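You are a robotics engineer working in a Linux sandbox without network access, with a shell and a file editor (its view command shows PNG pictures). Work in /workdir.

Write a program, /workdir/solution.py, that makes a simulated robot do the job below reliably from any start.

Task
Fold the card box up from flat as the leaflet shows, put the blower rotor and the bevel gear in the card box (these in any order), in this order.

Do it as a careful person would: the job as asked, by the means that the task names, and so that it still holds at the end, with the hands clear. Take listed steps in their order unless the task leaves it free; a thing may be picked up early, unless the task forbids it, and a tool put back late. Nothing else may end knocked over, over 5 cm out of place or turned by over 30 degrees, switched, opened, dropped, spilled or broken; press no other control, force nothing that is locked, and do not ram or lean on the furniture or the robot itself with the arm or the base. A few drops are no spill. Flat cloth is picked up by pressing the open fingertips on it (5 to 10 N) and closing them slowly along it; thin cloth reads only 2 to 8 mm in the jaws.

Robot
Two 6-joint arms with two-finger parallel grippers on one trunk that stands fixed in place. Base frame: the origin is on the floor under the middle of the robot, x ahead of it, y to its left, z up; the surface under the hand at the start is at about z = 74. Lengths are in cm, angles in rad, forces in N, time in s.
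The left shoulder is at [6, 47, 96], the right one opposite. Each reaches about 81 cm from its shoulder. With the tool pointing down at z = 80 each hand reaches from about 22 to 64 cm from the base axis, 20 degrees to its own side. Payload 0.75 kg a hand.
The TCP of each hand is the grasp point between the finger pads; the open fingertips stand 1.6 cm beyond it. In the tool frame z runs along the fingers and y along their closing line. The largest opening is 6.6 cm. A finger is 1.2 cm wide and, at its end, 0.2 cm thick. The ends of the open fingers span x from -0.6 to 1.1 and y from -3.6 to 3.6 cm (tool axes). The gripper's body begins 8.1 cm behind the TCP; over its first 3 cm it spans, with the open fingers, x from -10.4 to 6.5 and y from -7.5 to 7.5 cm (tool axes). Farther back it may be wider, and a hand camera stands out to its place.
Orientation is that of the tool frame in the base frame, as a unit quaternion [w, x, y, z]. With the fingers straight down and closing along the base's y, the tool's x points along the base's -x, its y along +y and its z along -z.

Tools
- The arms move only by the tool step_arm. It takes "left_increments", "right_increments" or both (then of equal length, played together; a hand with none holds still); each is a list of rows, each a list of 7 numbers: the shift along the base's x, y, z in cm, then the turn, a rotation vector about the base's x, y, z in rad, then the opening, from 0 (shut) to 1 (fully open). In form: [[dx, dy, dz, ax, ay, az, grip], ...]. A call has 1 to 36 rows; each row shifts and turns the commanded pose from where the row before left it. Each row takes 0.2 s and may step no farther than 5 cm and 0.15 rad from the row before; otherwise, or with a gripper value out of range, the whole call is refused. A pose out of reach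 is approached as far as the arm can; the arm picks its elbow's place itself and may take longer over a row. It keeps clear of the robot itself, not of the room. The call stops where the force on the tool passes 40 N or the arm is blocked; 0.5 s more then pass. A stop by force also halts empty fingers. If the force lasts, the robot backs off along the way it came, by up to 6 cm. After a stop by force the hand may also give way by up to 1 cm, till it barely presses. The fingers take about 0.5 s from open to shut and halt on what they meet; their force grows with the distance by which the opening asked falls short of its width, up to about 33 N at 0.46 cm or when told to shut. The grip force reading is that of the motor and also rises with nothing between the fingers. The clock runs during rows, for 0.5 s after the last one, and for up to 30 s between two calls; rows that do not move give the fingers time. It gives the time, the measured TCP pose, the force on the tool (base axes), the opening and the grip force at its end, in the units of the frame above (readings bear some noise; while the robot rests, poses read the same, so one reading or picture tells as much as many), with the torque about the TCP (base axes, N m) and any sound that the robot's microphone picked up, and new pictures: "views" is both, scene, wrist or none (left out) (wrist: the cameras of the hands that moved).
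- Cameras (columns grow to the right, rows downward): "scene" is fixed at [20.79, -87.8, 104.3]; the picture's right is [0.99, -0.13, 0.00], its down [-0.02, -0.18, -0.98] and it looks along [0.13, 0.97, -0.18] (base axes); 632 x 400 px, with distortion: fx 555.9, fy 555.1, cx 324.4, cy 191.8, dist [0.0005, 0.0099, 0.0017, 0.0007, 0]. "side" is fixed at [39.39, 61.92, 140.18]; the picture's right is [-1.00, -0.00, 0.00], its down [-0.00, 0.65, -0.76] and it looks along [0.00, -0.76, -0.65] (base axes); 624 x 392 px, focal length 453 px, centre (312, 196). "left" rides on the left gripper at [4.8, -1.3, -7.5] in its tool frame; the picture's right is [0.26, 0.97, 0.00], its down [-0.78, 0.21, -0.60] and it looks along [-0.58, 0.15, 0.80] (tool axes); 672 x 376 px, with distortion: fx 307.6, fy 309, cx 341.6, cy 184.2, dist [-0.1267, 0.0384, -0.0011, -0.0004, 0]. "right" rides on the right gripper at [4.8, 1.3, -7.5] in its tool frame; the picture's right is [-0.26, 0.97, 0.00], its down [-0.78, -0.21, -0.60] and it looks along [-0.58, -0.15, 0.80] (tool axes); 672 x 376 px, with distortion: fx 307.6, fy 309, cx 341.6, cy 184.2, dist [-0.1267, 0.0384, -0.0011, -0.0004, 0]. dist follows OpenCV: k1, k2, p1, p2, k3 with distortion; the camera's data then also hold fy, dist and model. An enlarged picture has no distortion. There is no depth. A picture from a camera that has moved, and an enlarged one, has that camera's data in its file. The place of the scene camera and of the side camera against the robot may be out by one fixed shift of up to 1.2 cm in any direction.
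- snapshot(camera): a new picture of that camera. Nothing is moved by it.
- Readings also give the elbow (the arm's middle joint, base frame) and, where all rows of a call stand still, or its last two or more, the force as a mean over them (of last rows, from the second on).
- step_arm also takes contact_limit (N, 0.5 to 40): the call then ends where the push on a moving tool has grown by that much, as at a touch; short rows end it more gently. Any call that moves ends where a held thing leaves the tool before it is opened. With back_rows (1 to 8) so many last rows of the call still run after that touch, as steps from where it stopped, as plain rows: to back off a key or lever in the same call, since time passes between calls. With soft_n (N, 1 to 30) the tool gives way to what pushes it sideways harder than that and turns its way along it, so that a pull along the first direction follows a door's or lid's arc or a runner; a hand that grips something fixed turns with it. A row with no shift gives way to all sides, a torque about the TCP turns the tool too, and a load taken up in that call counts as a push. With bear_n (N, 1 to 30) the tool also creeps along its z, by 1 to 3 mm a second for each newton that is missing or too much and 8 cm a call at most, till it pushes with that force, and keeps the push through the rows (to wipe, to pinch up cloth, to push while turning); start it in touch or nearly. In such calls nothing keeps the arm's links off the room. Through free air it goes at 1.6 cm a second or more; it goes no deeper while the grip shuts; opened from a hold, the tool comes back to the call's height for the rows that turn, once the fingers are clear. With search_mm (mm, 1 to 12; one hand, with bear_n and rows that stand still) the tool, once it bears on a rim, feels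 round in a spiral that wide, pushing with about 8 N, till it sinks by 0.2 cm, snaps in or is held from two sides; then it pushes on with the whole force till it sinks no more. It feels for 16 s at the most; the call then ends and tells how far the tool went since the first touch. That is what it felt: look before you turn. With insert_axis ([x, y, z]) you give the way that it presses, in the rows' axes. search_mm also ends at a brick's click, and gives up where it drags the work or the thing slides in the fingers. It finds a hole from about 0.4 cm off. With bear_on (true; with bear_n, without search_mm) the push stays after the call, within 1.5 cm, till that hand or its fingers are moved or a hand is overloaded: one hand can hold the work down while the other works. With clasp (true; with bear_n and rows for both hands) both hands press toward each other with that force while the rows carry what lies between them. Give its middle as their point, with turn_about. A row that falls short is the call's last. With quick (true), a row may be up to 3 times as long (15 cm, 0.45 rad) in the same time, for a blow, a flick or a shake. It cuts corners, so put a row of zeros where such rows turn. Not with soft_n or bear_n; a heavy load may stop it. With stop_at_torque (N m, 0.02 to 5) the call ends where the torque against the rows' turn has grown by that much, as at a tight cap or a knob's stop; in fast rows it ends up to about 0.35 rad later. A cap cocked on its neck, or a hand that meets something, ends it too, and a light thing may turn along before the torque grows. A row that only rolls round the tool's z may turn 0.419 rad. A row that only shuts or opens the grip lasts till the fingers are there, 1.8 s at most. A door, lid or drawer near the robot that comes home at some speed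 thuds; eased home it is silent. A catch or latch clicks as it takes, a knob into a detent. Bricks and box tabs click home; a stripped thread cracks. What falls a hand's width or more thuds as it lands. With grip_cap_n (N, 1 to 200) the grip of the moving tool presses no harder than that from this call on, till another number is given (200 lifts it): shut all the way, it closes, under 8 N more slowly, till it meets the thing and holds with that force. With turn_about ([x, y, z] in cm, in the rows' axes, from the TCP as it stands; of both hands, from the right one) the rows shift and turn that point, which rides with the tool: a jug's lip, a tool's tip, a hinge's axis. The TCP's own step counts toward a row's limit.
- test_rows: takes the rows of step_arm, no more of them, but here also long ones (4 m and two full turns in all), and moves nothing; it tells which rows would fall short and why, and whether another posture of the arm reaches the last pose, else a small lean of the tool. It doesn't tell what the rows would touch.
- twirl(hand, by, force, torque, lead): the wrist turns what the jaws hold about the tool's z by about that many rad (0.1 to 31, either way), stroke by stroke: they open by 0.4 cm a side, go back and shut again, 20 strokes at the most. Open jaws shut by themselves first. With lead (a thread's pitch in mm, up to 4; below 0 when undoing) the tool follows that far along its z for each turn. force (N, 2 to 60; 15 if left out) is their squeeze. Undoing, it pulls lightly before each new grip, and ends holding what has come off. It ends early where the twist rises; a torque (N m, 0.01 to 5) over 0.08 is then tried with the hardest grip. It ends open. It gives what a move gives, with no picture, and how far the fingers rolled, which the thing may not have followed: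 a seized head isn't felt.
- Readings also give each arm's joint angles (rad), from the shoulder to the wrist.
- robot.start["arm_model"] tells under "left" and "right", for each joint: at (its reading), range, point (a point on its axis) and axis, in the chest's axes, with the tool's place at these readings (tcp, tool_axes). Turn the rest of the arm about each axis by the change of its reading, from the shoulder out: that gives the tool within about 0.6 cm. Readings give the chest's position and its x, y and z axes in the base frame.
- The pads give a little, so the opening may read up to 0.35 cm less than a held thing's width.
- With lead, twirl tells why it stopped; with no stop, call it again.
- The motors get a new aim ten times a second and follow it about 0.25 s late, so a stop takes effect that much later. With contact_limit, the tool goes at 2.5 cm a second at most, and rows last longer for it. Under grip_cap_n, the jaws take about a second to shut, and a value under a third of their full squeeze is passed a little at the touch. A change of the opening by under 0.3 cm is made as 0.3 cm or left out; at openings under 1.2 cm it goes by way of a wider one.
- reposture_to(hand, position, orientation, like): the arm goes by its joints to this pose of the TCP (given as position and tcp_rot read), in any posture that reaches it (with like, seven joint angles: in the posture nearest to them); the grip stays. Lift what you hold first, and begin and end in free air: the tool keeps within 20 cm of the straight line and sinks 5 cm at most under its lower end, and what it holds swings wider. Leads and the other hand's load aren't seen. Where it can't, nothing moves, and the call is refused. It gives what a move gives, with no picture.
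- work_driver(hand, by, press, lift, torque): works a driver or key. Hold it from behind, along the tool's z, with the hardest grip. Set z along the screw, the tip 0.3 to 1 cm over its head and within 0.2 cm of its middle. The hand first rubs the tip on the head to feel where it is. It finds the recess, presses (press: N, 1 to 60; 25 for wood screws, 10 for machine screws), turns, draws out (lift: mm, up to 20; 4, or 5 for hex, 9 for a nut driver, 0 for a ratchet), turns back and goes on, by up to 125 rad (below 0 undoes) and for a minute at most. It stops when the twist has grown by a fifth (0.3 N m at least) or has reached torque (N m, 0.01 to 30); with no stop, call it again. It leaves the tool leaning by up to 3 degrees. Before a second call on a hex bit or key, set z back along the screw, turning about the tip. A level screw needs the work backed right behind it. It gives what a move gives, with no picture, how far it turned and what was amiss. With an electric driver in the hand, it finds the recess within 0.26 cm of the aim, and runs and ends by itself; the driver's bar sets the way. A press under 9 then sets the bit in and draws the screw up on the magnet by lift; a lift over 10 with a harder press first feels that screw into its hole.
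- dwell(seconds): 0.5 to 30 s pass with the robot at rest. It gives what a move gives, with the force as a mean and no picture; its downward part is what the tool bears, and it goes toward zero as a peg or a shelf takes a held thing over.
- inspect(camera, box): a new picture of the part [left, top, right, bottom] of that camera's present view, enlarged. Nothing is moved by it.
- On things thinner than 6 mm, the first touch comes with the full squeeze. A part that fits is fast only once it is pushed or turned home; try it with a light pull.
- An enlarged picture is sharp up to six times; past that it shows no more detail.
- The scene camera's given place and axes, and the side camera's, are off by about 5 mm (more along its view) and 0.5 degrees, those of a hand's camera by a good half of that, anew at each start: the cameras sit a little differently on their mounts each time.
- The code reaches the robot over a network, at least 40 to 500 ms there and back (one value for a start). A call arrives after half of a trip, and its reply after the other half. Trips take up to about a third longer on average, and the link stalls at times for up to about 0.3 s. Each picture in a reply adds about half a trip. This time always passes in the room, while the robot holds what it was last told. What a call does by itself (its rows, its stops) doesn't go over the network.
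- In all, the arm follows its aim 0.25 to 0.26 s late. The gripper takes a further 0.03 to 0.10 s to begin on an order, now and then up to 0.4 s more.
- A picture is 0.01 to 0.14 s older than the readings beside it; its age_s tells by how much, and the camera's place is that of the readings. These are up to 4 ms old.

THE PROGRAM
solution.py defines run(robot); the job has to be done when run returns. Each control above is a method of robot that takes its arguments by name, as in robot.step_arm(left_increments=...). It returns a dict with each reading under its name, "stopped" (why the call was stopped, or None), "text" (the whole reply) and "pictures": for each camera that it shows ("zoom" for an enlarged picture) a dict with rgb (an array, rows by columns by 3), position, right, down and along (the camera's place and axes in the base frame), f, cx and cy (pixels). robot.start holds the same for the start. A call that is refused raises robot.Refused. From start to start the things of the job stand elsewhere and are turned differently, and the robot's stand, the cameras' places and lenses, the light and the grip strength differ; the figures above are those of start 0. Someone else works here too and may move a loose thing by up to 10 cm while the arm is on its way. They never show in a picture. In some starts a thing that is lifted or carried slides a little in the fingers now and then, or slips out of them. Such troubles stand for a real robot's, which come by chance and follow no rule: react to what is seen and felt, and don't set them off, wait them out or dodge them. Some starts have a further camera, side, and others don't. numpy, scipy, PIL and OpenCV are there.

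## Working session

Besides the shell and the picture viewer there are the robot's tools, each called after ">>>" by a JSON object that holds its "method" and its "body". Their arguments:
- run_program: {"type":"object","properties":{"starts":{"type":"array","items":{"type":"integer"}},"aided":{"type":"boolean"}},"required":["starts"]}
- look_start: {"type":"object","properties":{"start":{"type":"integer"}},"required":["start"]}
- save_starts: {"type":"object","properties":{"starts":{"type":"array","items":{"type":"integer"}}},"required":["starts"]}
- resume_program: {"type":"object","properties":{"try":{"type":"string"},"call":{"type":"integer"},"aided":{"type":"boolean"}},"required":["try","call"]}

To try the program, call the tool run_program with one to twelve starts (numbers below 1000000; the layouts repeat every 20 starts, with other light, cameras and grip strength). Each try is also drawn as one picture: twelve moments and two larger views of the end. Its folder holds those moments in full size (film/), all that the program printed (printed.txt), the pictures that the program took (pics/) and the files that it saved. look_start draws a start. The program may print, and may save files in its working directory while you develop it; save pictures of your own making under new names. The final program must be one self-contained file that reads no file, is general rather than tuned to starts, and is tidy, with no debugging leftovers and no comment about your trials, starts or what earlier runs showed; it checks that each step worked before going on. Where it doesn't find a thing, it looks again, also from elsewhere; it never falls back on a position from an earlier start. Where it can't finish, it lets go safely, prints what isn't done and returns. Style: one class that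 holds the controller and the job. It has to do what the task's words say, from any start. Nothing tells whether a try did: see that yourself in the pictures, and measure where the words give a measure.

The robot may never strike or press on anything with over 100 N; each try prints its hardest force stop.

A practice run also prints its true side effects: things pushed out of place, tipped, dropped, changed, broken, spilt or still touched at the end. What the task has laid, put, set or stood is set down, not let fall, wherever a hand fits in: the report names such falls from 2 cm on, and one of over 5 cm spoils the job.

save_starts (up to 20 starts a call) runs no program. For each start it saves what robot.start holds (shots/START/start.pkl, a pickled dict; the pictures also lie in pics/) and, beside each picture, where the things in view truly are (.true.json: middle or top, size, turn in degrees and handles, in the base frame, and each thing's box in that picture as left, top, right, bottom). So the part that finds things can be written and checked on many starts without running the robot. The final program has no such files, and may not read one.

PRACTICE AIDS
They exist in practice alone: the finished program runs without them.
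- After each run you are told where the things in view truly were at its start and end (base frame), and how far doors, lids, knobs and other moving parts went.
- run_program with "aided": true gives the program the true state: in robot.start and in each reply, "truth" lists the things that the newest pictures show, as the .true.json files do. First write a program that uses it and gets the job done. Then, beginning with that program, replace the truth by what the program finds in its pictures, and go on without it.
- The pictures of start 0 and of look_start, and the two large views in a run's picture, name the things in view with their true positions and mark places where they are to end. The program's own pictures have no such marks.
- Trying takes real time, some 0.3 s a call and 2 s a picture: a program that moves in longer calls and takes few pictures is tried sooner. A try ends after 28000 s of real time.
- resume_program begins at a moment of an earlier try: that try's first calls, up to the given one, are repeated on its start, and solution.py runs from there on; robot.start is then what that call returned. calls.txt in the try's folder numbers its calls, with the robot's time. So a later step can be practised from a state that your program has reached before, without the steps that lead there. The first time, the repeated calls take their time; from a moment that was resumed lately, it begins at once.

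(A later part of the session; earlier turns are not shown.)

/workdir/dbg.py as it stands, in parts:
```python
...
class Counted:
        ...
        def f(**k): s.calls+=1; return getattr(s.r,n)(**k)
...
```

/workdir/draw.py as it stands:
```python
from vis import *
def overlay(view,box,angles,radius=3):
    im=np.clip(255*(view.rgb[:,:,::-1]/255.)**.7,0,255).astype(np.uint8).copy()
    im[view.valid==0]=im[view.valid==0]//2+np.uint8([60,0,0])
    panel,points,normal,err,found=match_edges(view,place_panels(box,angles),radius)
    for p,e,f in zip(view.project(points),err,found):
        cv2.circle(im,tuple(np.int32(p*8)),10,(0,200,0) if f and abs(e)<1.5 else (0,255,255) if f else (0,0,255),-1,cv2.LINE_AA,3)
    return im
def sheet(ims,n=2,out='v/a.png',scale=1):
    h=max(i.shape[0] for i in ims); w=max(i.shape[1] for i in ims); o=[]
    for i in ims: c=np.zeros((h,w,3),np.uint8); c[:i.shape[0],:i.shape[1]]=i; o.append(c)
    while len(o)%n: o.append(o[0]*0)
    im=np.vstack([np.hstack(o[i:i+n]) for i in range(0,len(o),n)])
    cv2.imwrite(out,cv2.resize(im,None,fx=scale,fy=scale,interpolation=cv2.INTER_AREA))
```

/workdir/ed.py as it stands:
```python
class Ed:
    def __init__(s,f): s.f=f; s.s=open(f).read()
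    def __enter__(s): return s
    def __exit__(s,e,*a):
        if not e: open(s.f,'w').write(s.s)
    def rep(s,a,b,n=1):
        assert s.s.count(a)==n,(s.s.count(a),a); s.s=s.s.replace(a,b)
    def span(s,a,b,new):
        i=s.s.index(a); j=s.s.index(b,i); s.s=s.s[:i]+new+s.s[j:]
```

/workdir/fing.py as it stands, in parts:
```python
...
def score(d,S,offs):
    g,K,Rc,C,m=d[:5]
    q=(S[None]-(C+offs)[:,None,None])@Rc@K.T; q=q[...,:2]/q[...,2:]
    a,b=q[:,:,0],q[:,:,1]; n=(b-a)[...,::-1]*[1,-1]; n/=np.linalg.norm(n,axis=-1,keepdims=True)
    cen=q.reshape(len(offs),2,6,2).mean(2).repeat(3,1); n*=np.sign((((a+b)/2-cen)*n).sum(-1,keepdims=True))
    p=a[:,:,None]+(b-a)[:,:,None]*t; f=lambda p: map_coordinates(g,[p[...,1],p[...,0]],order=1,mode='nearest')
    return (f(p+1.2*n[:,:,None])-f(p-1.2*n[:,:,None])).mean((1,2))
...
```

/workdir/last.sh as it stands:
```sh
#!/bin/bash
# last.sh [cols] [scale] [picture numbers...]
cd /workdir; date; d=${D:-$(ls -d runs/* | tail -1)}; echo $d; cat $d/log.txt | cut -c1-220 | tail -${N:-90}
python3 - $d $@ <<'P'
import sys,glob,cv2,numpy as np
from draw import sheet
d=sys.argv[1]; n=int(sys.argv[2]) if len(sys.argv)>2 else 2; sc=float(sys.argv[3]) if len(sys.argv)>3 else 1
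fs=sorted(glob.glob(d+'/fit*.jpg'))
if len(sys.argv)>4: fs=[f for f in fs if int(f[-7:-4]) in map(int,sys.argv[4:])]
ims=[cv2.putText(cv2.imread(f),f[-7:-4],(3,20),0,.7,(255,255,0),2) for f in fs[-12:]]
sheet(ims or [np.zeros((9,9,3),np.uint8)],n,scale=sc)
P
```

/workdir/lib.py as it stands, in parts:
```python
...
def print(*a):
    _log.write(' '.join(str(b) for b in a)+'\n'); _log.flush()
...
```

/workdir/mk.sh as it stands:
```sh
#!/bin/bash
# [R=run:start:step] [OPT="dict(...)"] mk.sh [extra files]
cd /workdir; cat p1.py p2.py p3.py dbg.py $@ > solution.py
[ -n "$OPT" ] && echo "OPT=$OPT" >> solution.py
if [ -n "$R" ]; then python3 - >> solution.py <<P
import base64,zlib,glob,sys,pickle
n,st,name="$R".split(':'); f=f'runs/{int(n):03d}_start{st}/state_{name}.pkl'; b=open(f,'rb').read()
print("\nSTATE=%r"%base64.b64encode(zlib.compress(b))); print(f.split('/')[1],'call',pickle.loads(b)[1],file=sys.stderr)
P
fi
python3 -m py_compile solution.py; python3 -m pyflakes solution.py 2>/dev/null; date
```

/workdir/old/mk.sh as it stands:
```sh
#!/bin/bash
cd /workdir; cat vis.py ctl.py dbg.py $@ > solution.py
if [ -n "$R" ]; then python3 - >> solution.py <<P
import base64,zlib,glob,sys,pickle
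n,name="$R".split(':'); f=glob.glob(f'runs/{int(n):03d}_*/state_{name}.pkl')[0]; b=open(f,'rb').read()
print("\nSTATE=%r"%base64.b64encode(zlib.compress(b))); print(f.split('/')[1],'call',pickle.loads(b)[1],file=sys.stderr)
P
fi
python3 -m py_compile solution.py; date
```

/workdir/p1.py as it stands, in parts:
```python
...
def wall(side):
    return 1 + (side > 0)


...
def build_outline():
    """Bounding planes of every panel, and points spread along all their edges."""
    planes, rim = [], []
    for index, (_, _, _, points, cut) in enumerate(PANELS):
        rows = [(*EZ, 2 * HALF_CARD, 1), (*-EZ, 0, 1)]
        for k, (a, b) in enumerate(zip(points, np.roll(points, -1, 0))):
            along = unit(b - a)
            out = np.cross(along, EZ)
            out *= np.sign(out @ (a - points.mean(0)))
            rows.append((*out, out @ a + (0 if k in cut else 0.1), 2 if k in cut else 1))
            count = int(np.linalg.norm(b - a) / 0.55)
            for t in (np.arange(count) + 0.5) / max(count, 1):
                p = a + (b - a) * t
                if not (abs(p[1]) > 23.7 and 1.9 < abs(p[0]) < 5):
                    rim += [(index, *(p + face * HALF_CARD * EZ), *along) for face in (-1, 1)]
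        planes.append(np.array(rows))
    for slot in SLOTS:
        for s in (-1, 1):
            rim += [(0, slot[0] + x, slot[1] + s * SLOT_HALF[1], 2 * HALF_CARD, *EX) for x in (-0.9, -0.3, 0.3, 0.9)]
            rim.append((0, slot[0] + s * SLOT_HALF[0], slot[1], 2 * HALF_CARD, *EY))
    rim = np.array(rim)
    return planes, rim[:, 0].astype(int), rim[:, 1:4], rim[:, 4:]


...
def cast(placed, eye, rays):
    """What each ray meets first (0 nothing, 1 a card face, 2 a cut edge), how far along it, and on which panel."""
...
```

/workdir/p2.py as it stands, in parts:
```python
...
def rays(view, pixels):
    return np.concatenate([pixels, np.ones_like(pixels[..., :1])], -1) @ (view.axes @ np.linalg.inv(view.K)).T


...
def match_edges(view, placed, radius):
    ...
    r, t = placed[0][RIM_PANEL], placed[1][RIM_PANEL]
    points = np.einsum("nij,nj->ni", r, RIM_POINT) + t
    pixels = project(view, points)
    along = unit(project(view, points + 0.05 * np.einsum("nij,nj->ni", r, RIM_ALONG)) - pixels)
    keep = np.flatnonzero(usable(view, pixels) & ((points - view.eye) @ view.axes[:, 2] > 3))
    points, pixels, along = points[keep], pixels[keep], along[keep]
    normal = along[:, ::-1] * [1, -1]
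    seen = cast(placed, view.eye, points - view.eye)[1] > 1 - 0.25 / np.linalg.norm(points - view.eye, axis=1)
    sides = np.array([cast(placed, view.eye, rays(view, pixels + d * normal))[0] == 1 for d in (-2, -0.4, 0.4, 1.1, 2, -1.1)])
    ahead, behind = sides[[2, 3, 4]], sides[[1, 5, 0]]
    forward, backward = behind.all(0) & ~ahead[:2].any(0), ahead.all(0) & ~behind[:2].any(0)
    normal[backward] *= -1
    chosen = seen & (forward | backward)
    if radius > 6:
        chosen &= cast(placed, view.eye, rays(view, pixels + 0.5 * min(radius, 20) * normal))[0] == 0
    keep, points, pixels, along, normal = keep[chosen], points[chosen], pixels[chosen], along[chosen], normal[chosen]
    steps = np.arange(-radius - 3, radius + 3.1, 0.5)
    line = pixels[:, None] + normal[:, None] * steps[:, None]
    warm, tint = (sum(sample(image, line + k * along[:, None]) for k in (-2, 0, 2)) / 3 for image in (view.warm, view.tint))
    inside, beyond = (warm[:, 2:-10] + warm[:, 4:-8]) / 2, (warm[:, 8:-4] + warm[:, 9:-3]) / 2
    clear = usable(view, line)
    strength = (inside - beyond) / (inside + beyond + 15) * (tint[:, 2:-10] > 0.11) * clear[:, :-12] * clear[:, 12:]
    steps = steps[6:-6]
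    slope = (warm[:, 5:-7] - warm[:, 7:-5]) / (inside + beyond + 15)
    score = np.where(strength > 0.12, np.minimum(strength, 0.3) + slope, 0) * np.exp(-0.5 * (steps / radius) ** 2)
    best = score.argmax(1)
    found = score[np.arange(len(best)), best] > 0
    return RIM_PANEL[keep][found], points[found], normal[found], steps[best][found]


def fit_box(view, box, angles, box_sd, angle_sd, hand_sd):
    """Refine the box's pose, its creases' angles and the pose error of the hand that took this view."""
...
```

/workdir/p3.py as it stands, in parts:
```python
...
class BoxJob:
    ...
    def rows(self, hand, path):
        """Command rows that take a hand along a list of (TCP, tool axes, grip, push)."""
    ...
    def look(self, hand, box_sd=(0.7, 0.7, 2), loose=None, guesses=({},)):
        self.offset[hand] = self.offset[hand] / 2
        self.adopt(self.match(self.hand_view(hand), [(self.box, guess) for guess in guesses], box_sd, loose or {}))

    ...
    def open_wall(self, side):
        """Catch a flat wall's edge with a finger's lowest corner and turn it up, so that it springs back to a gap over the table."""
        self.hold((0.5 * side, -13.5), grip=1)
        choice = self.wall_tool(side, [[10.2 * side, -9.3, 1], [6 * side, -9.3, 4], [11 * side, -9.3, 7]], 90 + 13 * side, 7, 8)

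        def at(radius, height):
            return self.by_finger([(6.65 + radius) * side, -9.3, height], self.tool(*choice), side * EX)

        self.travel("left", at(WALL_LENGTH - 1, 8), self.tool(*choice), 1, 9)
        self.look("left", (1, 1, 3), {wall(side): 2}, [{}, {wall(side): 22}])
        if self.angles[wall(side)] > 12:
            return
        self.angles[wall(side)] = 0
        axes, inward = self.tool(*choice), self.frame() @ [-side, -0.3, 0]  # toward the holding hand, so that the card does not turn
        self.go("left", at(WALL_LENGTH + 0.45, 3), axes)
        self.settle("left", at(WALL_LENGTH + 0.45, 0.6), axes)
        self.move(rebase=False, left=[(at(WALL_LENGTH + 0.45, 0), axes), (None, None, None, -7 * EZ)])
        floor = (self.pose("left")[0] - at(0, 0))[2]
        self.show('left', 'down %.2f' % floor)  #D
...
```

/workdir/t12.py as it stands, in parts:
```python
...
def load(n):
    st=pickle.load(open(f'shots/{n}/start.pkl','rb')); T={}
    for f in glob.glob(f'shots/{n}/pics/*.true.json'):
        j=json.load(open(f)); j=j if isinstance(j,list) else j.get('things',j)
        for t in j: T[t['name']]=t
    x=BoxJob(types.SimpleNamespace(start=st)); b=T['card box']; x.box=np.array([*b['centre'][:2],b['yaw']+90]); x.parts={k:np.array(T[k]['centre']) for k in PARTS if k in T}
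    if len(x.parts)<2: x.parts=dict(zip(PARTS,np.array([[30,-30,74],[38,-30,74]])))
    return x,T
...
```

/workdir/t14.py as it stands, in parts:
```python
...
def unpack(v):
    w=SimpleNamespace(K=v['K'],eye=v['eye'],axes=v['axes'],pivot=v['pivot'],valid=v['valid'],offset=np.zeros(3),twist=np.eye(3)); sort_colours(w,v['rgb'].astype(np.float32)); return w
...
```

```bash
cd /workdir; cut -c1-200 runs/078_start3/log.txt | sed 's/F8[0-9] B[0-9]* rf[0-9]* lf[0-9]* rb[0-9]* lb[0-9]*//'
```

```text
STEP 15 crease_flap -1 call 215 t430 |  box[32.6 17.6 -4. ] t0
 carried t431 l [7.8 2.6 3.4] F [1. 0. 2.] op 0.2/21 |  box[32.6 17.6 -4. ] t0
 look36 r 34+273/78 box [-1.2  0.2  5.9] dz -0.37 w [-1.1 -1.8  0.8]  Ro2
 lifted t440 l [8.8 1.9 7.9] F [ 1. -1. -4.] op 0.2/21 |  box[33.3 17.1 -3. ] t18
   m[0.0 0.0 0.0] [-6 -12 1] [2.9 -20.3 3.5] H[0.6 0.8 0.1] [3 5 -3] [6.7 3.0 8.0]  Ro2 Rt0 box[33.9 18.3 -4. ] t18
   m[-0.5 0.9 0.4] [-1 -1 -4] [2.7 -16.7 7.2] H[-0.3 0.4 -0.1] [-1 4 14] [7.4 3.2 3.4]  Ro28 Rt9 Ri8 box[32.6 17.4 -3. ] t0
   m[-0.7 1.2 0.8] [-4 -5 0] [2.3 -13.3 11.3] H[-0.3 0.4 -0.1] [-5 6 13] [7.4 3.2 3.4]  Ro58 Rt7 Ri6 box[32.6 17.4 -3. ] t0
 look37 r 84+204/37 998+203/25 box [-0.1 -0.8  6.4] dz -0.51 w [-3.  -1.4  0.9]  Ro57 Rt8 Ri7
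   m[-0.9 1.4 0.6] [5 6 -2] [1.5 -9.0 13.1] H[-0.0 0.2 -0.1] [-4 7 9] [7.2 3.2 3.4]  Ro83 Rt6 Ri5 box[33.   9.6 -4. ] t0
   m[-0.4 0.9 0.7] [-4 -8 2] [1.3 -2.8 11.1] H[0.0 0.2 -0.1] [-3 6 9] [7.2 3.1 3.4]  Ro90 Rt57 Ri13 box[33.   9.6 -4. ] t0
   m[-0.5 0.9 0.2] [5 5 -2] [2.3 -13.2 10.8] H[-0.0 0.2 -0.1] [-2 3 7] [7.2 3.1 3.4]  Ro50 Rt32 Ri2 box[33.   9.6 -4. ] t0
 look38 r 40+338/64 123+290/35 125+321/46 box [-1.6  0.2  4.3] dz -0.20 w [-1.1 -1.1  0.8]  Ro48 Rt26 Ri5
STEP 16 roll_flap -1 call 232 t469 |  Ro50 Rt32 Ri2 box[33.   9.6 -4. ] t0
 carried t471 l [9.  2.4 3.4] F [-2.  3.  8.] op 0.2/21 |  Ro50 Rt32 Ri2 box[33.   9.6 -4. ] t0
 look39 r 34+360/68 box [-1.7  0.1  4. ] dz -0.13 w [-1.4 -0.4  0.9]  Ro46 Rt28 Ri6
 axes right (0, 0, -3)
   m[0.1 -0.1 -0.2] [-4 -7 3] [-0.9 -11.1 7.7] H[-0.0 0.2 -0.1] [-1 2 8] [7.2 3.1 3.4]  Ro90 Rt64 Ri9 box[33.   9.6 -4. ] t0
   m[0.3 -0.5 -0.2] [0 2 5] [-0.7 -10.1 4.5] H[-0.0 0.2 -0.1] [-0 1 9] [7.2 3.1 3.4]  Ro90 Rt99 Ri28 box[33.   9.6 -4. ] t0
   m[0.3 -0.3 0.2] [3 10 6] [-0.7 -10.2 2.7] H[-0.1 0.1 -0.1] [-0 1 6] [7.2 3.3 3.4]  Ro89 Rt98 Ri63 box[33.   9.3 -4. ] t0
 shut t490 r [  0.4 -10.6   1.7] F [ 0. -0. 11.] op 2.2/21 |  Ro89 Rt88 Ri76 box[32.8  8.9 -2. ] t0
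 shut t496 r [ -3.1 -10.4   1.3] F [ 2.  2. -0.] op 0.9/21 |  Ro90 Rt72 Ri108 box[33.   9.5 -4. ] t0
  # ['heard: click, click']
 down t498 r [ -3.1 -10.4   1.2] F [ 2.  1. 15.] op 0.9/10 |  Ro90 Rt80 Ri100 box[33.   9.5 -4. ] t0
 axes right (-90, 0, -4)
 top t512 r [-0.  -9.8  6.8] F [ 1.  2. 17.] op 0.0/16 |  Ro90 Rt86 Ri93 box[33.   9.5 -4. ] t0
 look40 r 61+475/39 381+475/30 967+459/30 box [-1.5 -0.1  3.5] dz -0.07 w [-1.3 -0.3  0.9]  Ro91 Rt85 Ri95
STEP 17 crease_flap 1 call 255 t514 |  Ro90 Rt87 Ri93 box[33.   9.5 -4. ] t0
 axes right (-90, 1, -18)
 look41 r 115+279/20 box [-1.3 -1.1  3.3] dz -0.05 w [-1.1 -0.1  0.9]  Ro90 Rt85 Ri95
FAILED RuntimeError('the box does not look as it should') ['crease_flap:1028', 'pinch_wall:863', 'look:709', 'adopt:701']  Ro90 Rt87 Ri93 box[33.   9.5 -4. ] t0
 pic 42
STEP 18 survey  call 260 t523 |  Ro90 Rt87 Ri93 box[33.   9.5 -4. ] t0
 look43 l 31+261/98 63+260/90 145+277/55 box [-0.6 -0.1 -0.2] dz -0.44 w [ 3.  -0.1 -4.1]  Ro90 Rt85 Ri95
 look44 l 28+299/136 43+291/127 44+292/127 box [-0.8 -0.7 -0.8] dz -0.45 w [ 1.9 -0.9 -4.1]  Ro91 Rt85 Ri95
 look45 r 42+255/30 box [-0.8 -0.7 -0.8] dz -0.12 w [-5.6 -2.4  0.4]  Ro91 Rt85 Ri95
 look46 r 1737+84/0 box [-0.8 -0.7 -0.8] dz -0.03 w [-1.3 -0.3  0.9]  Ro91 Rt85 Ri95
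 part blower rotor 0.96 [ 24.78 -19.93  74.  ] [25.0, -20.8, 75.7]
 part bevel gear 0.88 [ 24.75 -13.11  74.  ] [25.5, -12.8, 75.6]
STEP 19 crease_flap 1 call 267 t535 |  Ro90 Rt87 Ri93 box[33.   9.5 -4. ] t0
 axes right (-90, 1, -18)
 look47 r 85+276/21 box [-1.1 -1.2  2.2] dz -0.03 w [-1.7 -0.3  0.8]  Ro91 Rt85 Ri95
 pinched t564 r [ 6.9 -3.2  3.2] F [-1. -3.  1.] op 0.2/21 |  Ro90 Rt87 Ri93 box[32.1  9.7 -5. ] t0
 carried t565 r [ 6.9 -3.2  3.1] F [-4. -5.  8.] op 0.2/21 |  Ro90 Rt87 Ri93 box[32.   9.7 -4. ] t0
 look48 l 19+268/90 box [-0.3 -0.7  0.1] dz -0.39 w [ 1.9 -0.4 -4. ]  Ro91 Rt85 Ri95 Lt-1 Li-1
 lifted t575 r [ 7.2 -3.8  7.8] F [-1.  0. -4.] op 0.2/21 |  Ro90 Rt87 Ri93 box[32.1  9.5 -4. ] t1
   m[0.0 0.0 0.0] [-4 4 2] [2.8 19.3 3.9] H[0.1 -0.1 0.1] [0 1 -4] [6.8 -4.3 7.9]  Ro90 Rt87 Ri93 Lo2 Lt0 box[32.3  9.4 -4. ] t2
   m[0.0 -0.4 0.3] [-1 0 -5] [2.8 17.4 7.1] H[-0.2 -0.4 0.2] [1 2 10] [6.9 -4.4 3.4]  Ro90 Rt87 Ri93 Lo23 Lt8 Li7 box[32.   9.4 -4. ] t2
   m[-0.3 -0.8 0.5] [-0 0 -5] [2.9 14.0 11.0] H[-0.2 -0.3 0.1] [-2 -5 9] [6.9 -4.3 3.3]  Ro90 Rt87 Ri93 Lo53 Lt7 Li6 box[31.8  9.3 -3. ] t1
 look49 l 179+248/32 404+187/9 box [ 0.6  0.5 -1.4] dz -0.32 w [ 1.  -0.6 -4. ]  Ro91 Rt85 Ri95 Lo53 Lt7 Li6
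   m[-0.2 -0.9 0.4] [-5 4 0] [3.1 9.1 12.9] H[-0.4 0.2 -0.0] [4 9 3] [7.0 -4.3 3.2]  Ro90 Rt87 Ri93 Lo83 Lt6 Li6 box[31.6  7.8 -3. ] t0
   m[-0.1 -0.3 0.3] [-4 4 2] [3.1 3.4 10.7] H[-0.5 -0.0 -0.1] [5 7 2] [7.0 -4.3 3.1]  Ro90 Rt87 Ri93 Lo90 Lt54 Li13 box[31.6  7.6 -3. ] t0
   m[-0.3 -0.4 0.1] [1 -2 2] [3.1 14.0 10.6] H[-0.5 -0.3 -0.1] [1 3 2] [6.9 -4.4 3.1]  Ro90 Rt87 Ri93 Lo50 Lt30 Li2 box[31.6  7.3 -3. ] t0
 look50 l 26+277/94 125+234/52 131+231/52 box [-0.4 -0.6 -0.6] dz -0.39 w [ 2.  -0.2 -4. ]  Ro91 Rt85 Ri95 Lo52 Lt24 Li2
STEP 20 roll_flap 1 call 289 t603 |  Ro90 Rt87 Ri93 Lo50 Lt30 Li2 box[31.6  7.2 -3. ] t0
 carried t608 r [ 7.5 -3.8  3.1] F [-4. -5.  7.] op 0.2/21 |  Ro90 Rt87 Ri93 Lo50 Lt30 Li2 box[33.1  7.5  0. ] t0
 look51 l 17+277/79 box [-0.5 -0.6 -0.5] dz -0.37 w [ 2.   0.2 -4. ]  Ro91 Rt85 Ri95 Lo51 Lt24 Li3
 axes left (0, 0, 3)
   m[-0.0 0.1 -0.3] [-2 6 3] [-0.4 10.4 7.6] H[0.1 -0.2 -0.1] [-3 -3 8] [6.9 -4.3 3.1]  Ro90 Rt87 Ri93 Lo90 Lt60 Li9 box[33.1  7.5  0. ] t0
   m[0.1 0.5 -0.2] [1 -2 6] [-0.3 9.4 4.5] H[0.1 -0.2 -0.1] [-1 -1 8] [6.9 -4.3 3.1]  Ro90 Rt87 Ri93 Lo90 Lt92 Li25 box[33.1  7.5  0. ] t0
   m[-0.1 0.7 -0.1] [1 -4 6] [-0.5 10.1 2.5] H[0.1 -0.1 -0.1] [-1 1 6] [6.9 -4.3 3.1]  Ro90 Rt87 Ri93 Lo89 Lt97 Li65 box[33.1  7.6  0. ] t0
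 shut t627 l [ 0.1 10.7  1.3] F [-1.  1. 10.] op 2.0/21 |  Ro90 Rt87 Ri93 Lo89 Lt84 Li82 box[33.1  7.7 -1. ] t0
 shut t632 l [-3.1 10.4  1.6] F [ 2.  1. -0.] op 1.7/21 |  Ro90 Rt87 Ri93 Lo89 Lt78 Li93 box[33.3  7.3  1. ] t0
 shut t639 l [ 3.4 10.6  1.1] F [-2.  3.  2.] op 0.9/21 |  Ro90 Rt87 Ri93 Lo90 Lt73 Li107 box[33.7  7.   1. ] t0
  # ['heard: click, click']
 down t641 l [ 3.5 10.6  0.8] F [-2.  1. 15.] op 0.9/10 |  Ro90 Rt87 Ri93 Lo90 Lt80 Li100 box[33.7  7.   1. ] t0
 axes left (90, 0, 4)
 top t654 l [-0.2 10.4  6.3] F [ 4. -3. 17.] op 0.0/17 |  Ro90 Rt87 Ri93 Lo90 Lt86 Li94 box[33.7  7.   1. ] t0
 look52 l 31+276/46 366+325/25 869+336/40 box [-0.5 -0.3 -0.6] dz -0.19 w [ 2.1  0.5 -4.1]  Ro91 Rt85 Ri95 Lo91 Lt85 Li95
STEP 21 pick_part blower rotor call 315 t657 |  Ro90 Rt87 Ri93 Lo90 Lt86 Li93 box[33.7  7.   1. ] t0
 axes right (-90, 0, -15)
 axes right (-90, 0, -15, 90)
 part blower rotor 0.96 [ 24.68 -20.3   74.  ] [25.0, -20.8, 75.7]
 part blower rotor 0.94 [ 24.92 -20.49  74.  ] [25.0, -20.8, 75.7]
 touch [-0.01 -0.11  0.78] t675 r [ -8.4 -27.3   0.8] F [-4. -8. 23.] op 5.9/0 |  Ro90 Rt87 Ri93 Lo90 Lt86 Li93 box[33.7  7.   1. ] t0
 gripped [0.37 0.54 0.87] t679 r [ -8.1 -26.6   0.9] F [ 1. -0.  1.] op 4.3/21 |  Ro90 Rt87 Ri93 Lo90 Lt86 Li93 box[33.7  7.   1. ] t0
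 pic 55
STEP 22 place_part blower rotor call 328 t680 |  Ro90 Rt87 Ri93 Lo90 Lt86 Li93 box[33.7  7.   1. ] t0
 look56 r 45+376/27 box [-0.8 -0.3  1.5] dz 0.00 w [-1.8 -0.4  0.7]  Ro91 Rt85 Ri95 Lo90 Lt85 Li95
 set t692 r [0.4 1.8 1. ] F [ 0. -3.  7.] op 4.3/21 |  Ro90 Rt87 Ri93 Lo90 Lt86 Li93 box[33.7  7.   1. ] t0
 part blower rotor 0.92 [32.58  8.56 74.  ] [32.8, 8.5, 75.6]
STEP 23 pick_part bevel gear call 336 t696 |  Ro90 Rt87 Ri93 Lo90 Lt86 Li93 box[33.5  6.9  1. ] t0
 axes right (-90, 0, -15)
 axes right (-90, 0, -15, 90)
 part bevel gear 0.78 [ 25.25 -11.92  74.  ] [25.8, -12.4, 75.6]
 part bevel gear 0.75 [ 25.61 -12.06  74.  ] [25.8, -12.4, 75.6]
 touch [0.03 0.1  0.92] t710 r [ -8.  -18.3   0.9] F [-4. -5. 17.] op 6.0/0 |  Ro90 Rt87 Ri93 Lo90 Lt86 Li93 box[33.5  6.9  1. ] t0
 gripped [0.11 0.1  0.92] t714 r [ -8.  -18.3   0.9] F [1. 2. 2.] op 4.0/21 |  Ro90 Rt87 Ri93 Lo90 Lt86 Li93 box[33.5  6.9  1. ] t0
 pic 60
STEP 24 place_part bevel gear call 348 t716 |  Ro90 Rt87 Ri93 Lo90 Lt86 Li93 box[33.5  6.9  1. ] t0
 look61 r 55+334/29 box [-0.9 -0.3  1.8] dz 0.07 w [-1.8 -0.5  0.7]  Ro91 Rt85 Ri95 Lo90 Lt85 Li95
 set t727 r [ 0.  -3.7  1. ] F [-4. -8.  6.] op 4.0/21 |  Ro90 Rt87 Ri93 Lo90 Lt86 Li93 box[33.5  7.   1. ] t0
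 part bevel gear 0.82 [32.3   3.04 74.  ] [32.5, 2.9, 75.5]
END None  Ro90 Rt87 Ri93 Lo90 Lt86 Li93 box[33.4  7.   0. ] t0 [[32.7, 8.6, 75.6], [32.5, 2.9, 75.5]]
```

```bash
cd /workdir; D=runs/078_start3 N=0 ./last.sh 2 1 37 41 47 49
```

```text
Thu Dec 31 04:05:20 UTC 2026
runs/078_start3
```

View /workdir/v/a.png

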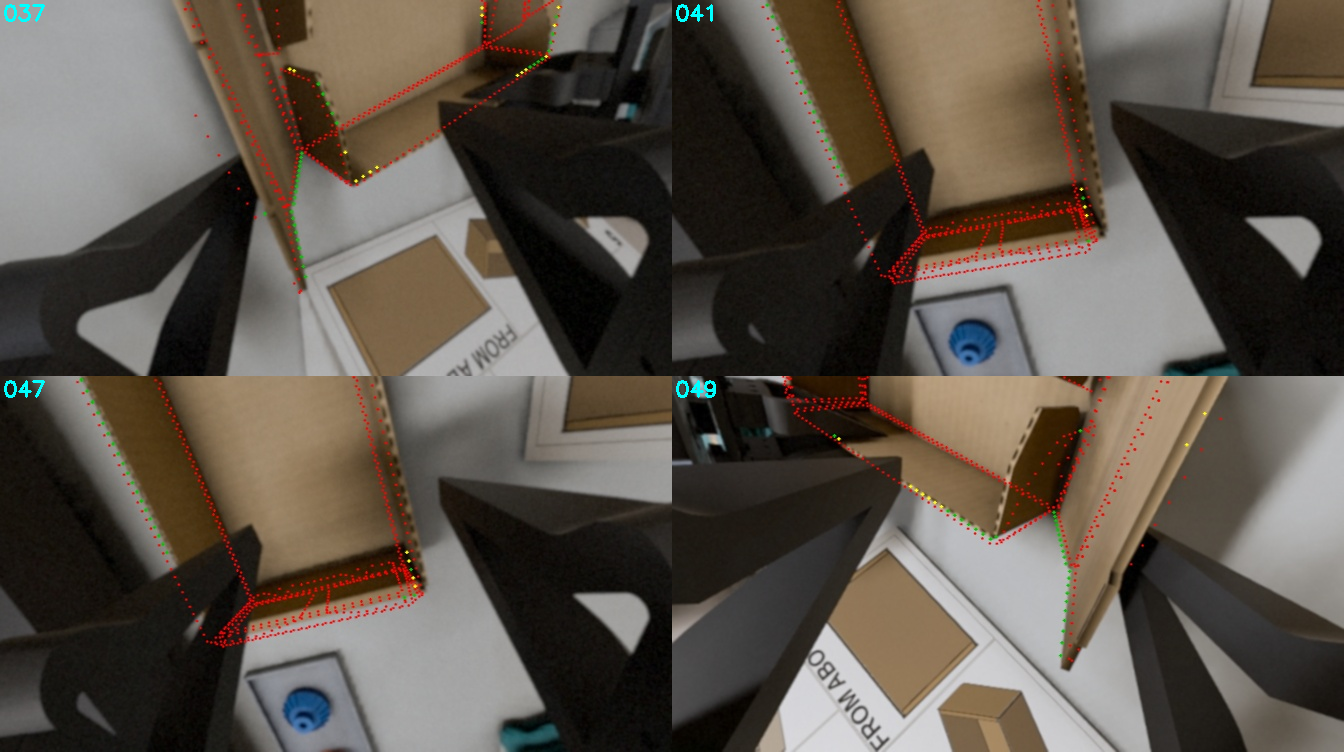

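```bash
cd /workdir; cat t14.py; nproc; ls runs/07[5-8]*/look*.pkl | wc -l
```

```text
import pickle,sys,numpy as np,cv2
src=''.join(open(f).read() for f in('p1.py','p2.py'))
exec(src)
from draw import sheet
def unpack(v):
    w=SimpleNamespace(K=v['K'],eye=v['eye'],axes=v['axes'],pivot=v['pivot'],valid=v['valid'],offset=np.zeros(3),twist=np.eye(3)); sort_colours(w,v['rgb'].astype(np.float32)); return w
def show(view,box,angles):
    h,w=view.valid.shape; v,u=np.mgrid[0:h,0:w].reshape(2,-1)
    label=cast(place_panels(box,angles),view.eye,rays(view,np.c_[u,v]))[0].reshape(h,w)
    im=np.clip(255*(view.rgb[:,:,::-1]/255.)**.7,0,255).astype(np.uint8); o=im.copy()
    ground=on_level(view,np.c_[u,v],0); near=(abs((ground[:,:2]-box[:2])@turn(EZ,box[2])[:2,:2])<[16,28]).all(1).reshape(h,w)
    o[view.card&near&(label==0)&(view.valid>0)]=(0,0,255); o[view.bare&(label==1)&(view.valid>0)]=(255,0,0)
    return [im,o]
if __name__=='__main__':
    ims=[]
    for a in sys.argv[1:]:
        r,s,n=map(int,a.split(':')); d=pickle.load(open(f'runs/{r:03d}_start{s}/look{n:03d}.pkl','rb')); views=[unpack(v) for v in d['views']]
        sd=d['angle_sd']; fits=[]
        for p,g in d['guesses']:
                an=d['angles'].copy(); an[list(g)]=list(g.values()); fits.append(fit_box(views[0],p,an,d['box_sd'],sd,d['doubt']))
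        f=min(fits,key=lambda f:f.cost); print(a,round(f.wrong,3),f.box.round(1),f.angles.round(),d['truth'])
        for v in [f.view]: ims+=show(v,f.box,f.angles)
    sheet(ims,2,scale=1)
2
486
```

```bash
cd /workdir; cat > t16.py <<'E'
# refit stored looks with the present p1/p2; compare with a stored result
import pickle,sys,glob,re,numpy as np
from t14 import *
from multiprocessing import Pool
def one(f):
    d=pickle.load(open(f,'rb'))
    if 'guesses' not in d or d['truth'] is None or not np.any(d['box_sd']) or d['box_sd'][0]>3: return None
    v=unpack(d['views'][0]); fits=[]
    for p,g in d['guesses']:
        an=d['angles'].copy(); an[list(g)]=list(g.values()); fits.append(fit_box(v,p,an,d['box_sd'],d['angle_sd'],d['doubt']))
    q=min(fits,key=lambda f:f.cost); lo=d['angle_sd']>0
    return f,q.wrong,q.edges,q.box-d['truth'][0],(q.angles-d['truth'][1])*lo,lo,d['truth'][1]
if __name__=='__main__':
    fs=sorted(glob.glob('runs/07[568]*/look*.pkl'))
    with Pool(2) as P: R=[r for r in P.map(one,fs) if r]
    pickle.dump(R,open(f'v/refit_{sys.argv[1]}.pkl','wb'))
    for name in sys.argv[1:]:
        R=pickle.load(open(f'v/refit_{name}.pkl','rb'))
        for tag,sel in (('flat',lambda a:a[2]<60),('walls',lambda a:a[2]>=60 and a[7]<35),('flaps',lambda a:a[7]>=35 and a[9]<60),('locked',lambda a:a[9]>=60)):
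            S=[r for r in R if sel(np.nan_to_num(r[6]))]; w=np.array([r[1] for r in S]); b=np.array([r[3] for r in S]); an=np.concatenate([r[4][r[5]] for r in S])
            print(name,tag,len(S),'wrong %.3f >.06:%d >.1:%d'%(w.mean(),(w>.06).sum(),(w>.1).sum()),'edges %.0f'%np.mean([r[2] for r in S]),'box',np.sqrt((b**2).mean(0)).round(2),'ang %.1f'%np.sqrt(np.nanmean(an**2)))
E
time python3 t16.py base
python3 - <<'E'
from ed import Ed
with Ed('p1.py') as e:
    e.rep('''            rows.append((*out, out @ a + (0 if k in cut else 0.1), 2 if k in cut else 1))
''','''            bulge = 0 if k in cut else 0.1
            rows.append((*out, out @ a + bulge, 2 if k in cut else 1))
''')
    e.rep("p = a + (b - a) * t\n","p = a + (b - a) * t + bulge * out\n")
E
python3 t16.py bulge base
```

```text
multiprocessing.pool.RemoteTraceback: 
"""
Traceback (most recent call last):
  File "/workdir/t16.py", line 9, in one
    for p,g in d['guesses']:
        ^^^
ValueError: not enough values to unpack (expected 2, got 0)
"""

The above exception was the direct cause of the following exception:

Traceback (most recent call last):
  File "/workdir/t16.py", line 15, in <module>
    with Pool(2) as P: R=[r for r in P.map(one,fs) if r]
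                                     ~~~~~^^^^^^^^
ValueError: not enough values to unpack (expected 2, got 0)

real	0m21.267s
user	0m40.020s
sys	0m0.678s
multiprocessing.pool.RemoteTraceback: 
"""
Traceback (most recent call last):
  File "/workdir/t16.py", line 9, in one
    for p,g in d['guesses']:
        ^^^
ValueError: not enough values to unpack (expected 2, got 0)
"""

The above exception was the direct cause of the following exception:

Traceback (most recent call last):
  File "/workdir/t16.py", line 15, in <module>
    with Pool(2) as P: R=[r for r in P.map(one,fs) if r]
                                     ~~~~~^^^^^^^^
ValueError: not enough values to unpack (expected 2, got 0)
```

```bash
cd /workdir; sed -i 's/07\[568\]/07[689]/' t16.py; cp p1.py p1_new.py; sed -i 's/ + bulge \* out//' p1.py; python3 t16.py base >/dev/null; cp p1_new.py p1.py; rm p1_new.py; python3 t16.py bulge base
```

```text
bulge flat 28 wrong 0.019 >.06:0 >.1:0 edges 106 box [0.59 0.37 1.38] ang 6.3
bulge walls 101 wrong 0.019 >.06:0 >.1:0 edges 97 box [0.58 0.37 1.81] ang 4.0
bulge flaps 9 wrong 0.036 >.06:1 >.1:0 edges 67 box [1.55 0.35 4.09] ang 3.8
bulge locked 39 wrong 0.039 >.06:8 >.1:1 edges 66 box [0.8  0.46 2.02] ang 4.1
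base flat 28 wrong 0.019 >.06:0 >.1:0 edges 101 box [0.59 0.5  1.37] ang 1.8
base walls 101 wrong 0.019 >.06:0 >.1:0 edges 95 box [0.58 0.37 1.82] ang 4.2
base flaps 9 wrong 0.038 >.06:1 >.1:0 edges 65 box [1.55 0.35 4.16] ang 3.8
base locked 39 wrong 0.045 >.06:9 >.1:3 edges 57 box [0.82 0.58 1.92] ang 4.1
```

```bash
cd /workdir; python3 - <<'E'
import pickle,numpy as np
np.set_printoptions(precision=1,suppress=True,linewidth=200,legacy='1.25')
A=pickle.load(open('v/refit_bulge.pkl','rb'));B=pickle.load(open('v/refit_base.pkl','rb'))
for a,b in zip(A,B):
    if max(a[1],b[1])>.06 or np.nanmax(abs(a[4]))>11 or np.nanmax(abs(b[4]))>11: print(a[0][5:-4],'%.3f %.3f'%(a[1],b[1]),a[2],b[2],a[3],b[3],a[4][a[5]],b[4][b[5]])
E
```

```text
076_start0/look053 0.065 0.084 60 22 [-0.4 -0.8 -1.5] [-0.2 -1.5 -2.5] [-2.4 -3.1] [-2.9 -3.8]
076_start13/look013 0.020 0.023 142 103 [ 0.4 -0.  -0.8] [ 0.4  1.8 -0.4] [21.7] [-1.]
076_start13/look046 0.065 0.078 59 23 [-1.  -0.   1.1] [-1.1  0.1  0.7] [ 1.8 -1.5] [ 1.9 -1.3]
076_start3/look021 0.012 0.015 106 130 [ 0.1 -0.1  0.5] [ 0.4 -0.1  0.5] [-10.6] [-22.9]
076_start3/look029 0.015 0.015 103 101 [ 0.4 -0.6 -0.1] [ 0.3 -0.6 -0.1] [ -1.3 -11.4] [ -1.4 -11.1]
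076_start3/look043 0.062 0.062 62 42 [-1.8  0.2  4.3] [-1.8  0.2  4.3] [-5.1  1.6  1.2 -3.9  4.6] [-4.8  1.6  1.3 -3.9  4.6]
076_start3/look044 0.088 0.120 58 20 [-1.6 -0.3  4.7] [-1.6 -0.9  4.6] [ 1.4 -1.3] [ 1.4 -1.4]
076_start3/look050 0.060 0.092 59 22 [-1.2 -0.5  3.9] [-1.3 -1.1  3.6] [-1.5 -3. ] [-1.5 -3. ]
078_start3/look037 0.066 0.080 58 40 [-0.3 -0.8  6. ] [-0.2 -0.8  6.4] [-0.9  1.2  1.2] [-1.3  1.3  1.1]
078_start3/look040 0.061 0.063 60 39 [-1.5 -0.1  3.6] [-1.5 -0.1  3.6] [-3.6  2.2  1.5 -1.9  2.4] [-3.6  2.2  1.3 -1.7  2.4]
078_start3/look041 0.076 0.114 55 20 [-1.2 -0.4  3.4] [-1.2 -1.1  3.5] [ 1.4 -2.1] [ 1.4 -2.1]
078_start3/look047 0.059 0.085 57 22 [-1.  -0.6  2.7] [-1.  -1.2  2.2] [-0.9 -3.5] [-1.  -3.5]
078_start3/look049 0.131 0.178 42 32 [-0.2  0.5 -4.1] [ 0.6  0.5 -1.4] [-1.6  0.6  0.9] [0.3 0.6 0.5]
```

```bash
cd /workdir; grep -B3 -A3 "look13 " runs/076_start13/log.txt | cut -c1-200;  grep -B3 -A3 "look21 " runs/076_start3/log.txt | cut -c1-200; python3 t14.py 76:13:13 76:3:21 76:3:44
```

```text
 look12 r 17+118/101 box [0.1 0.1 0.6] dz -0.30 w [ 0.1  0.3 -0.1] 
 hold [  0.     0.   -26.25] t59 r [  1.  -13.9   0.4] F [ 4.  8. 25.] op 6.6/0 |  box[32.6 22.8 -1. ] t0
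 axes left (103, 7, 8)
 look13 l 23+97/104 35+103/76 box [ 0.4  1.8 -0.4] dz -0.08 w [-0.1  0.3  1.6] B-1
 down -0.21 t65 l [ 10.1 -10.    0.3] F [ 1. -1. 11.] op 6.5/0 |  box[32.5 22.7 -1. ] t0
   m[0.2 -0.0 0.0] [9 0 5] [10.1 -8.2 0.4] H[-0.1 -0.5 -0.0] [-2 2 26] [1.0 -13.6 0.4]  box[32.6 22.6 -1. ] t0
   m[-0.1 -0.0 0.0] [11 1 2] [9.8 -8.2 0.4] H[-0.1 -0.5 -0.0] [-2 5 30] [1.0 -13.6 0.4]  box[32.6 22.6 -1. ] t0
   m[-0.4 -0.8 0.0] [-12 4 -0] [-8.4 -10.3 4.9] H[-0.2 -0.8 -0.0] [9 2 26] [-0.1 -14.0 0.3] F41 B86 rf0 rb-9 lb-9 Ro3 box[38.1 16.7  0. ] t3
   m[-0.4 -0.8 0.1] [-11 4 1] [-8.0 -10.3 5.4] H[-0.2 -0.8 -0.0] [8 3 25] [-0.1 -14.0 0.3] F47 B86 rb-9 lb-9 Ro2 box[38.1 16.7  0. ] t2
   m[-0.1 -0.7 0.3] [-10 4 2] [-7.1 -10.2 6.0] H[-0.2 -0.8 -0.0] [3 -2 25] [-0.1 -14.0 0.3] F57 B86 rb-9 lb-9 Ro1 box[38.1 16.7  0. ] t1
 look21 l 15+271/128 10+276/98 10+277/98 box [ 0.4 -0.1  0.4] dz 0.03 w [ 2.7 -2.  -4.1] F3 B83 rb-8 lb-7
STEP 8 open_wall -1 call 122 t214 | F25 B86 rb-9 lb-9 box[38.1 16.7  0. ] t0
 hold [  0.     0.   -17.78] t217 r [ -0.5 -13.8   0.3] F [-4. -6. 23.] op 6.6/0 | F25 B86 rb-9 lb-9 box[38.2 16.7  0. ] t0
 axes left (77, -7, 8)
76:13:13 0.02 [32.9 22.7 -1.8] [ 0.  0. 22.  0.  0.  0.  0.  0.  0.  0.  0.  0.  0.] (array([32.5, 22.7, -1. ]), array([ 0. ,  0. ,  0. ,  0. ,  0. ,  0. ,  0. , -0. ,  0.2, -0. , -0. ,
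        0.4, -0. ]))
76:3:21 0.012 [38.2 16.6  0.5] [ 0. 15. 83.  0.  0. -8. -7.  0.  0.  0.  0.  0.  0.] (array([38.1, 16.7,  0. ]), array([ 0. , 25.3, 85.7, -0.4,  0. , -8.8, -8.8, -0. ,  0.3,  0. ,  0. ,
        0. , -0. ]))
76:3:44 0.088 [32.6  9.7 -0.3] [ 0. 86. 86. 90. 89. 90. 80. 90. 85. 95.  0.  0.  0.] (array([34.2, 10. , -5. ]), array([ 0. , 84.6, 87.3, 89.5, 90.9, 89.6, 90.8, 89.5, 88.9, 90.4,  0.5,
       -0. ,  0. ]))
```

View /workdir/v/a.png

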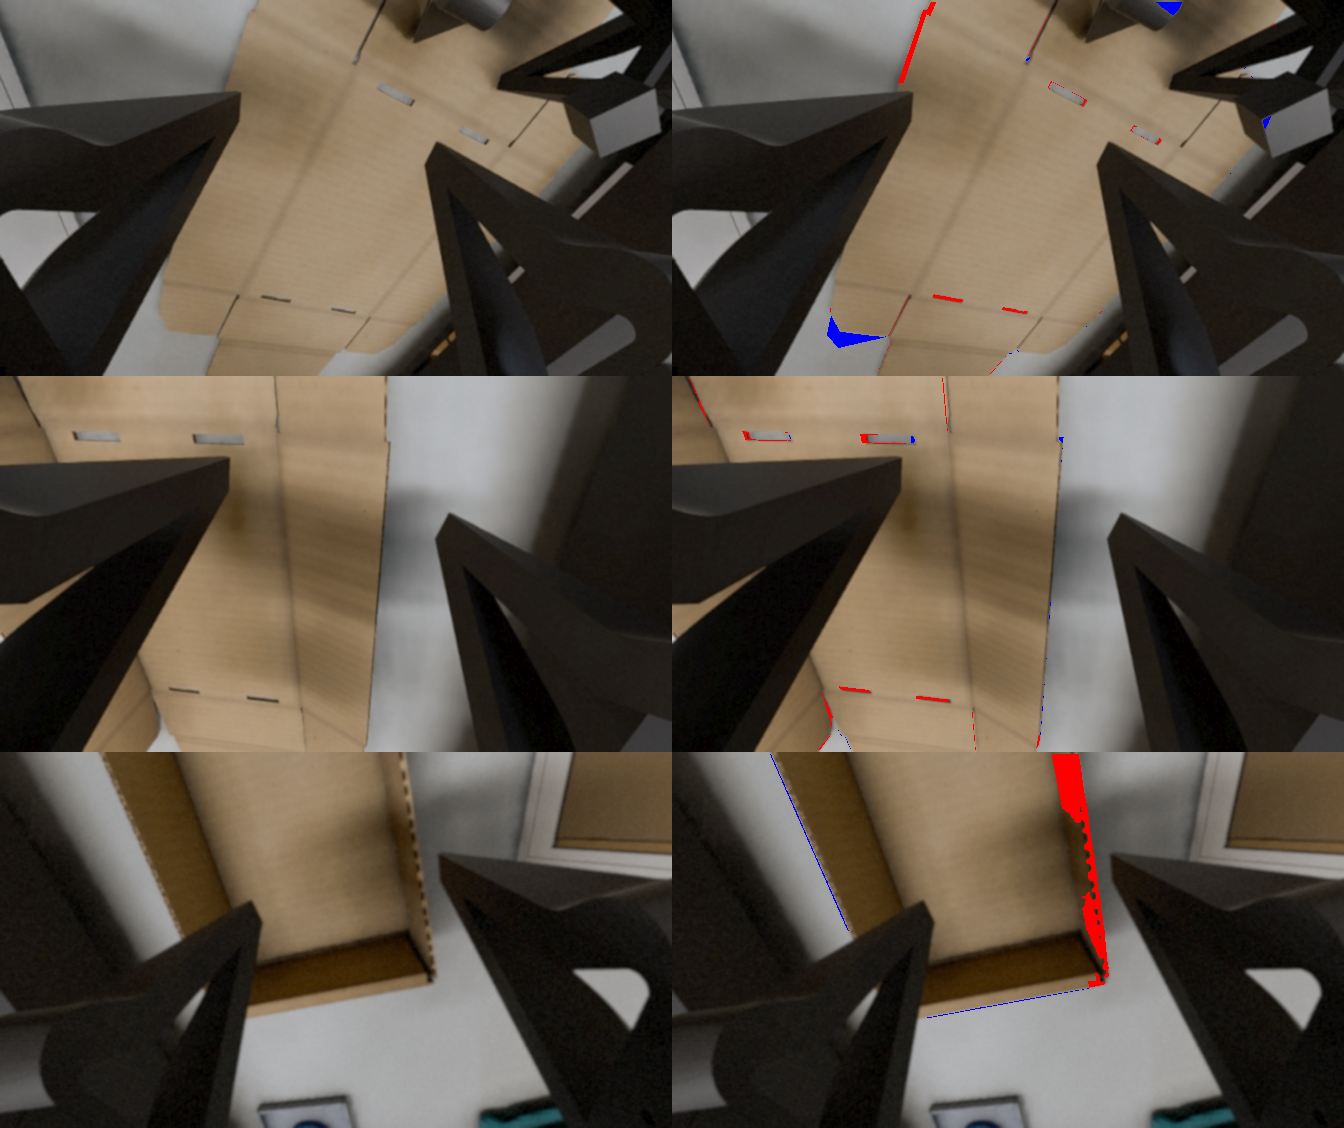

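```bash
cd /workdir; cp p2.py p2_076.bak; python3 - <<'E'
from ed import Ed
with Ed('p2.py') as e:
    e.span('''    sides = np.array([cast(placed''','''    steps = np.arange(-radius''','''    labels = np.array([cast(placed, view.eye, rays(view, pixels + d * normal))[0] for d in (-4, -2, -1.1, -0.4, 0.4, 1.1, 2, 4)])
    forward, backward = (((row[1:4] == 1).all(0) & (row[4:6] != 1).all(0)) | ((row[:4] == 2).all(0) & (row[4:] == 0).all(0))
                         for row in (labels, labels[::-1]))
    normal[backward] *= -1
    outline = cast(placed, view.eye, rays(view, pixels + np.clip(radius / 2, 3, 10) * normal))[0] == 0
    chosen = seen & (forward | backward) & (outline | (radius <= 6))
    keep, points, pixels, along, normal, outline = (a[chosen] for a in (keep, points, pixels, along, normal, outline))
''')
E
python3 t16.py A bulge; python3 - <<'E'
from ed import Ed
with Ed('p2.py') as e:
    e.rep('''    best = score.argmax(1)
''','''    score *= 1 + outline[:, None] * (tint[:, 12:] < 0.1)
    best = score.argmax(1)
''')
E
python3 t16.py AB; cat > t17.py <<'E'
import pickle,numpy as np,sys
np.set_printoptions(precision=1,suppress=True,linewidth=200,legacy='1.25')
A=pickle.load(open(f'v/refit_{sys.argv[1]}.pkl','rb'));B=pickle.load(open(f'v/refit_{sys.argv[2]}.pkl','rb'))
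for a,b in zip(A,B):
    if max(a[1],b[1])>.06 or np.nanmax(abs(a[4]))>11 or np.nanmax(abs(b[4]))>11: print(a[0][5:-4],'%.3f %.3f'%(a[1],b[1]),a[2],b[2],a[3],b[3],a[4][a[5]],b[4][b[5]])
E
python3 t17.py AB A
```

```text
A flat 28 wrong 0.019 >.06:0 >.1:0 edges 106 box [0.6  0.37 1.38] ang 6.3
A walls 101 wrong 0.019 >.06:0 >.1:0 edges 100 box [0.48 0.38 1.63] ang 3.7
A flaps 9 wrong 0.027 >.06:1 >.1:0 edges 74 box [1.15 0.41 3.52] ang 3.8
A locked 39 wrong 0.027 >.06:1 >.1:1 edges 72 box [0.64 0.45 1.81] ang 4.3
bulge flat 28 wrong 0.019 >.06:0 >.1:0 edges 106 box [0.59 0.37 1.38] ang 6.3
bulge walls 101 wrong 0.019 >.06:0 >.1:0 edges 97 box [0.58 0.37 1.81] ang 4.0
bulge flaps 9 wrong 0.036 >.06:1 >.1:0 edges 67 box [1.55 0.35 4.09] ang 3.8
bulge locked 39 wrong 0.039 >.06:8 >.1:1 edges 66 box [0.8  0.46 2.02] ang 4.1
AB flat 28 wrong 0.018 >.06:0 >.1:0 edges 107 box [0.6  0.27 1.37] ang 6.3
AB walls 101 wrong 0.019 >.06:0 >.1:0 edges 100 box [0.48 0.38 1.64] ang 3.7
AB flaps 9 wrong 0.027 >.06:1 >.1:0 edges 73 box [1.15 0.4  3.5 ] ang 3.8
AB locked 39 wrong 0.027 >.06:1 >.1:1 edges 72 box [0.64 0.45 1.81] ang 4.3
076_start13/look013 0.020 0.020 143 142 [ 0.4 -0.  -0.8] [ 0.4 -0.  -0.8] [21.6] [21.7]
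076_start3/look053 0.024 0.024 98 98 [-0.6 -0.4  0.4] [-0.6 -0.4  0.5] [ -2.8 -11.1   6.   -3.6  -5.2] [ -2.7 -11.1   6.   -3.6  -5.3]
078_start3/look037 0.069 0.071 60 59 [-0.2 -0.8  6.1] [-0.2 -0.8  6.2] [-1.1  1.3  1.2] [-1.1  1.3  1.2]
078_start3/look049 0.210 0.210 57 58 [ 0.8  0.  -0. ] [ 0.8 -0.  -0.1] [-1.8  1.6  0.8] [-1.9  1.7  0.6]
```

```bash
cd /workdir; python3 - <<'E'
from ed import Ed
with Ed('p3.py') as e:
    e.rep('''        self.look("left", (1, 1, 3), {wall(side): 2}, [{}, {wall(side): 22}])
''','''        self.look("left", (1, 1, 3), {wall(side): 2}, [{}, {wall(side): 22}][:self.tries["open_wall", side]])
''')
E
OPT="dict(maxfail=6,maxrep=4,tmax=1300)" ./mk.sh
```

```text
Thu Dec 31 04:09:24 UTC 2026
```

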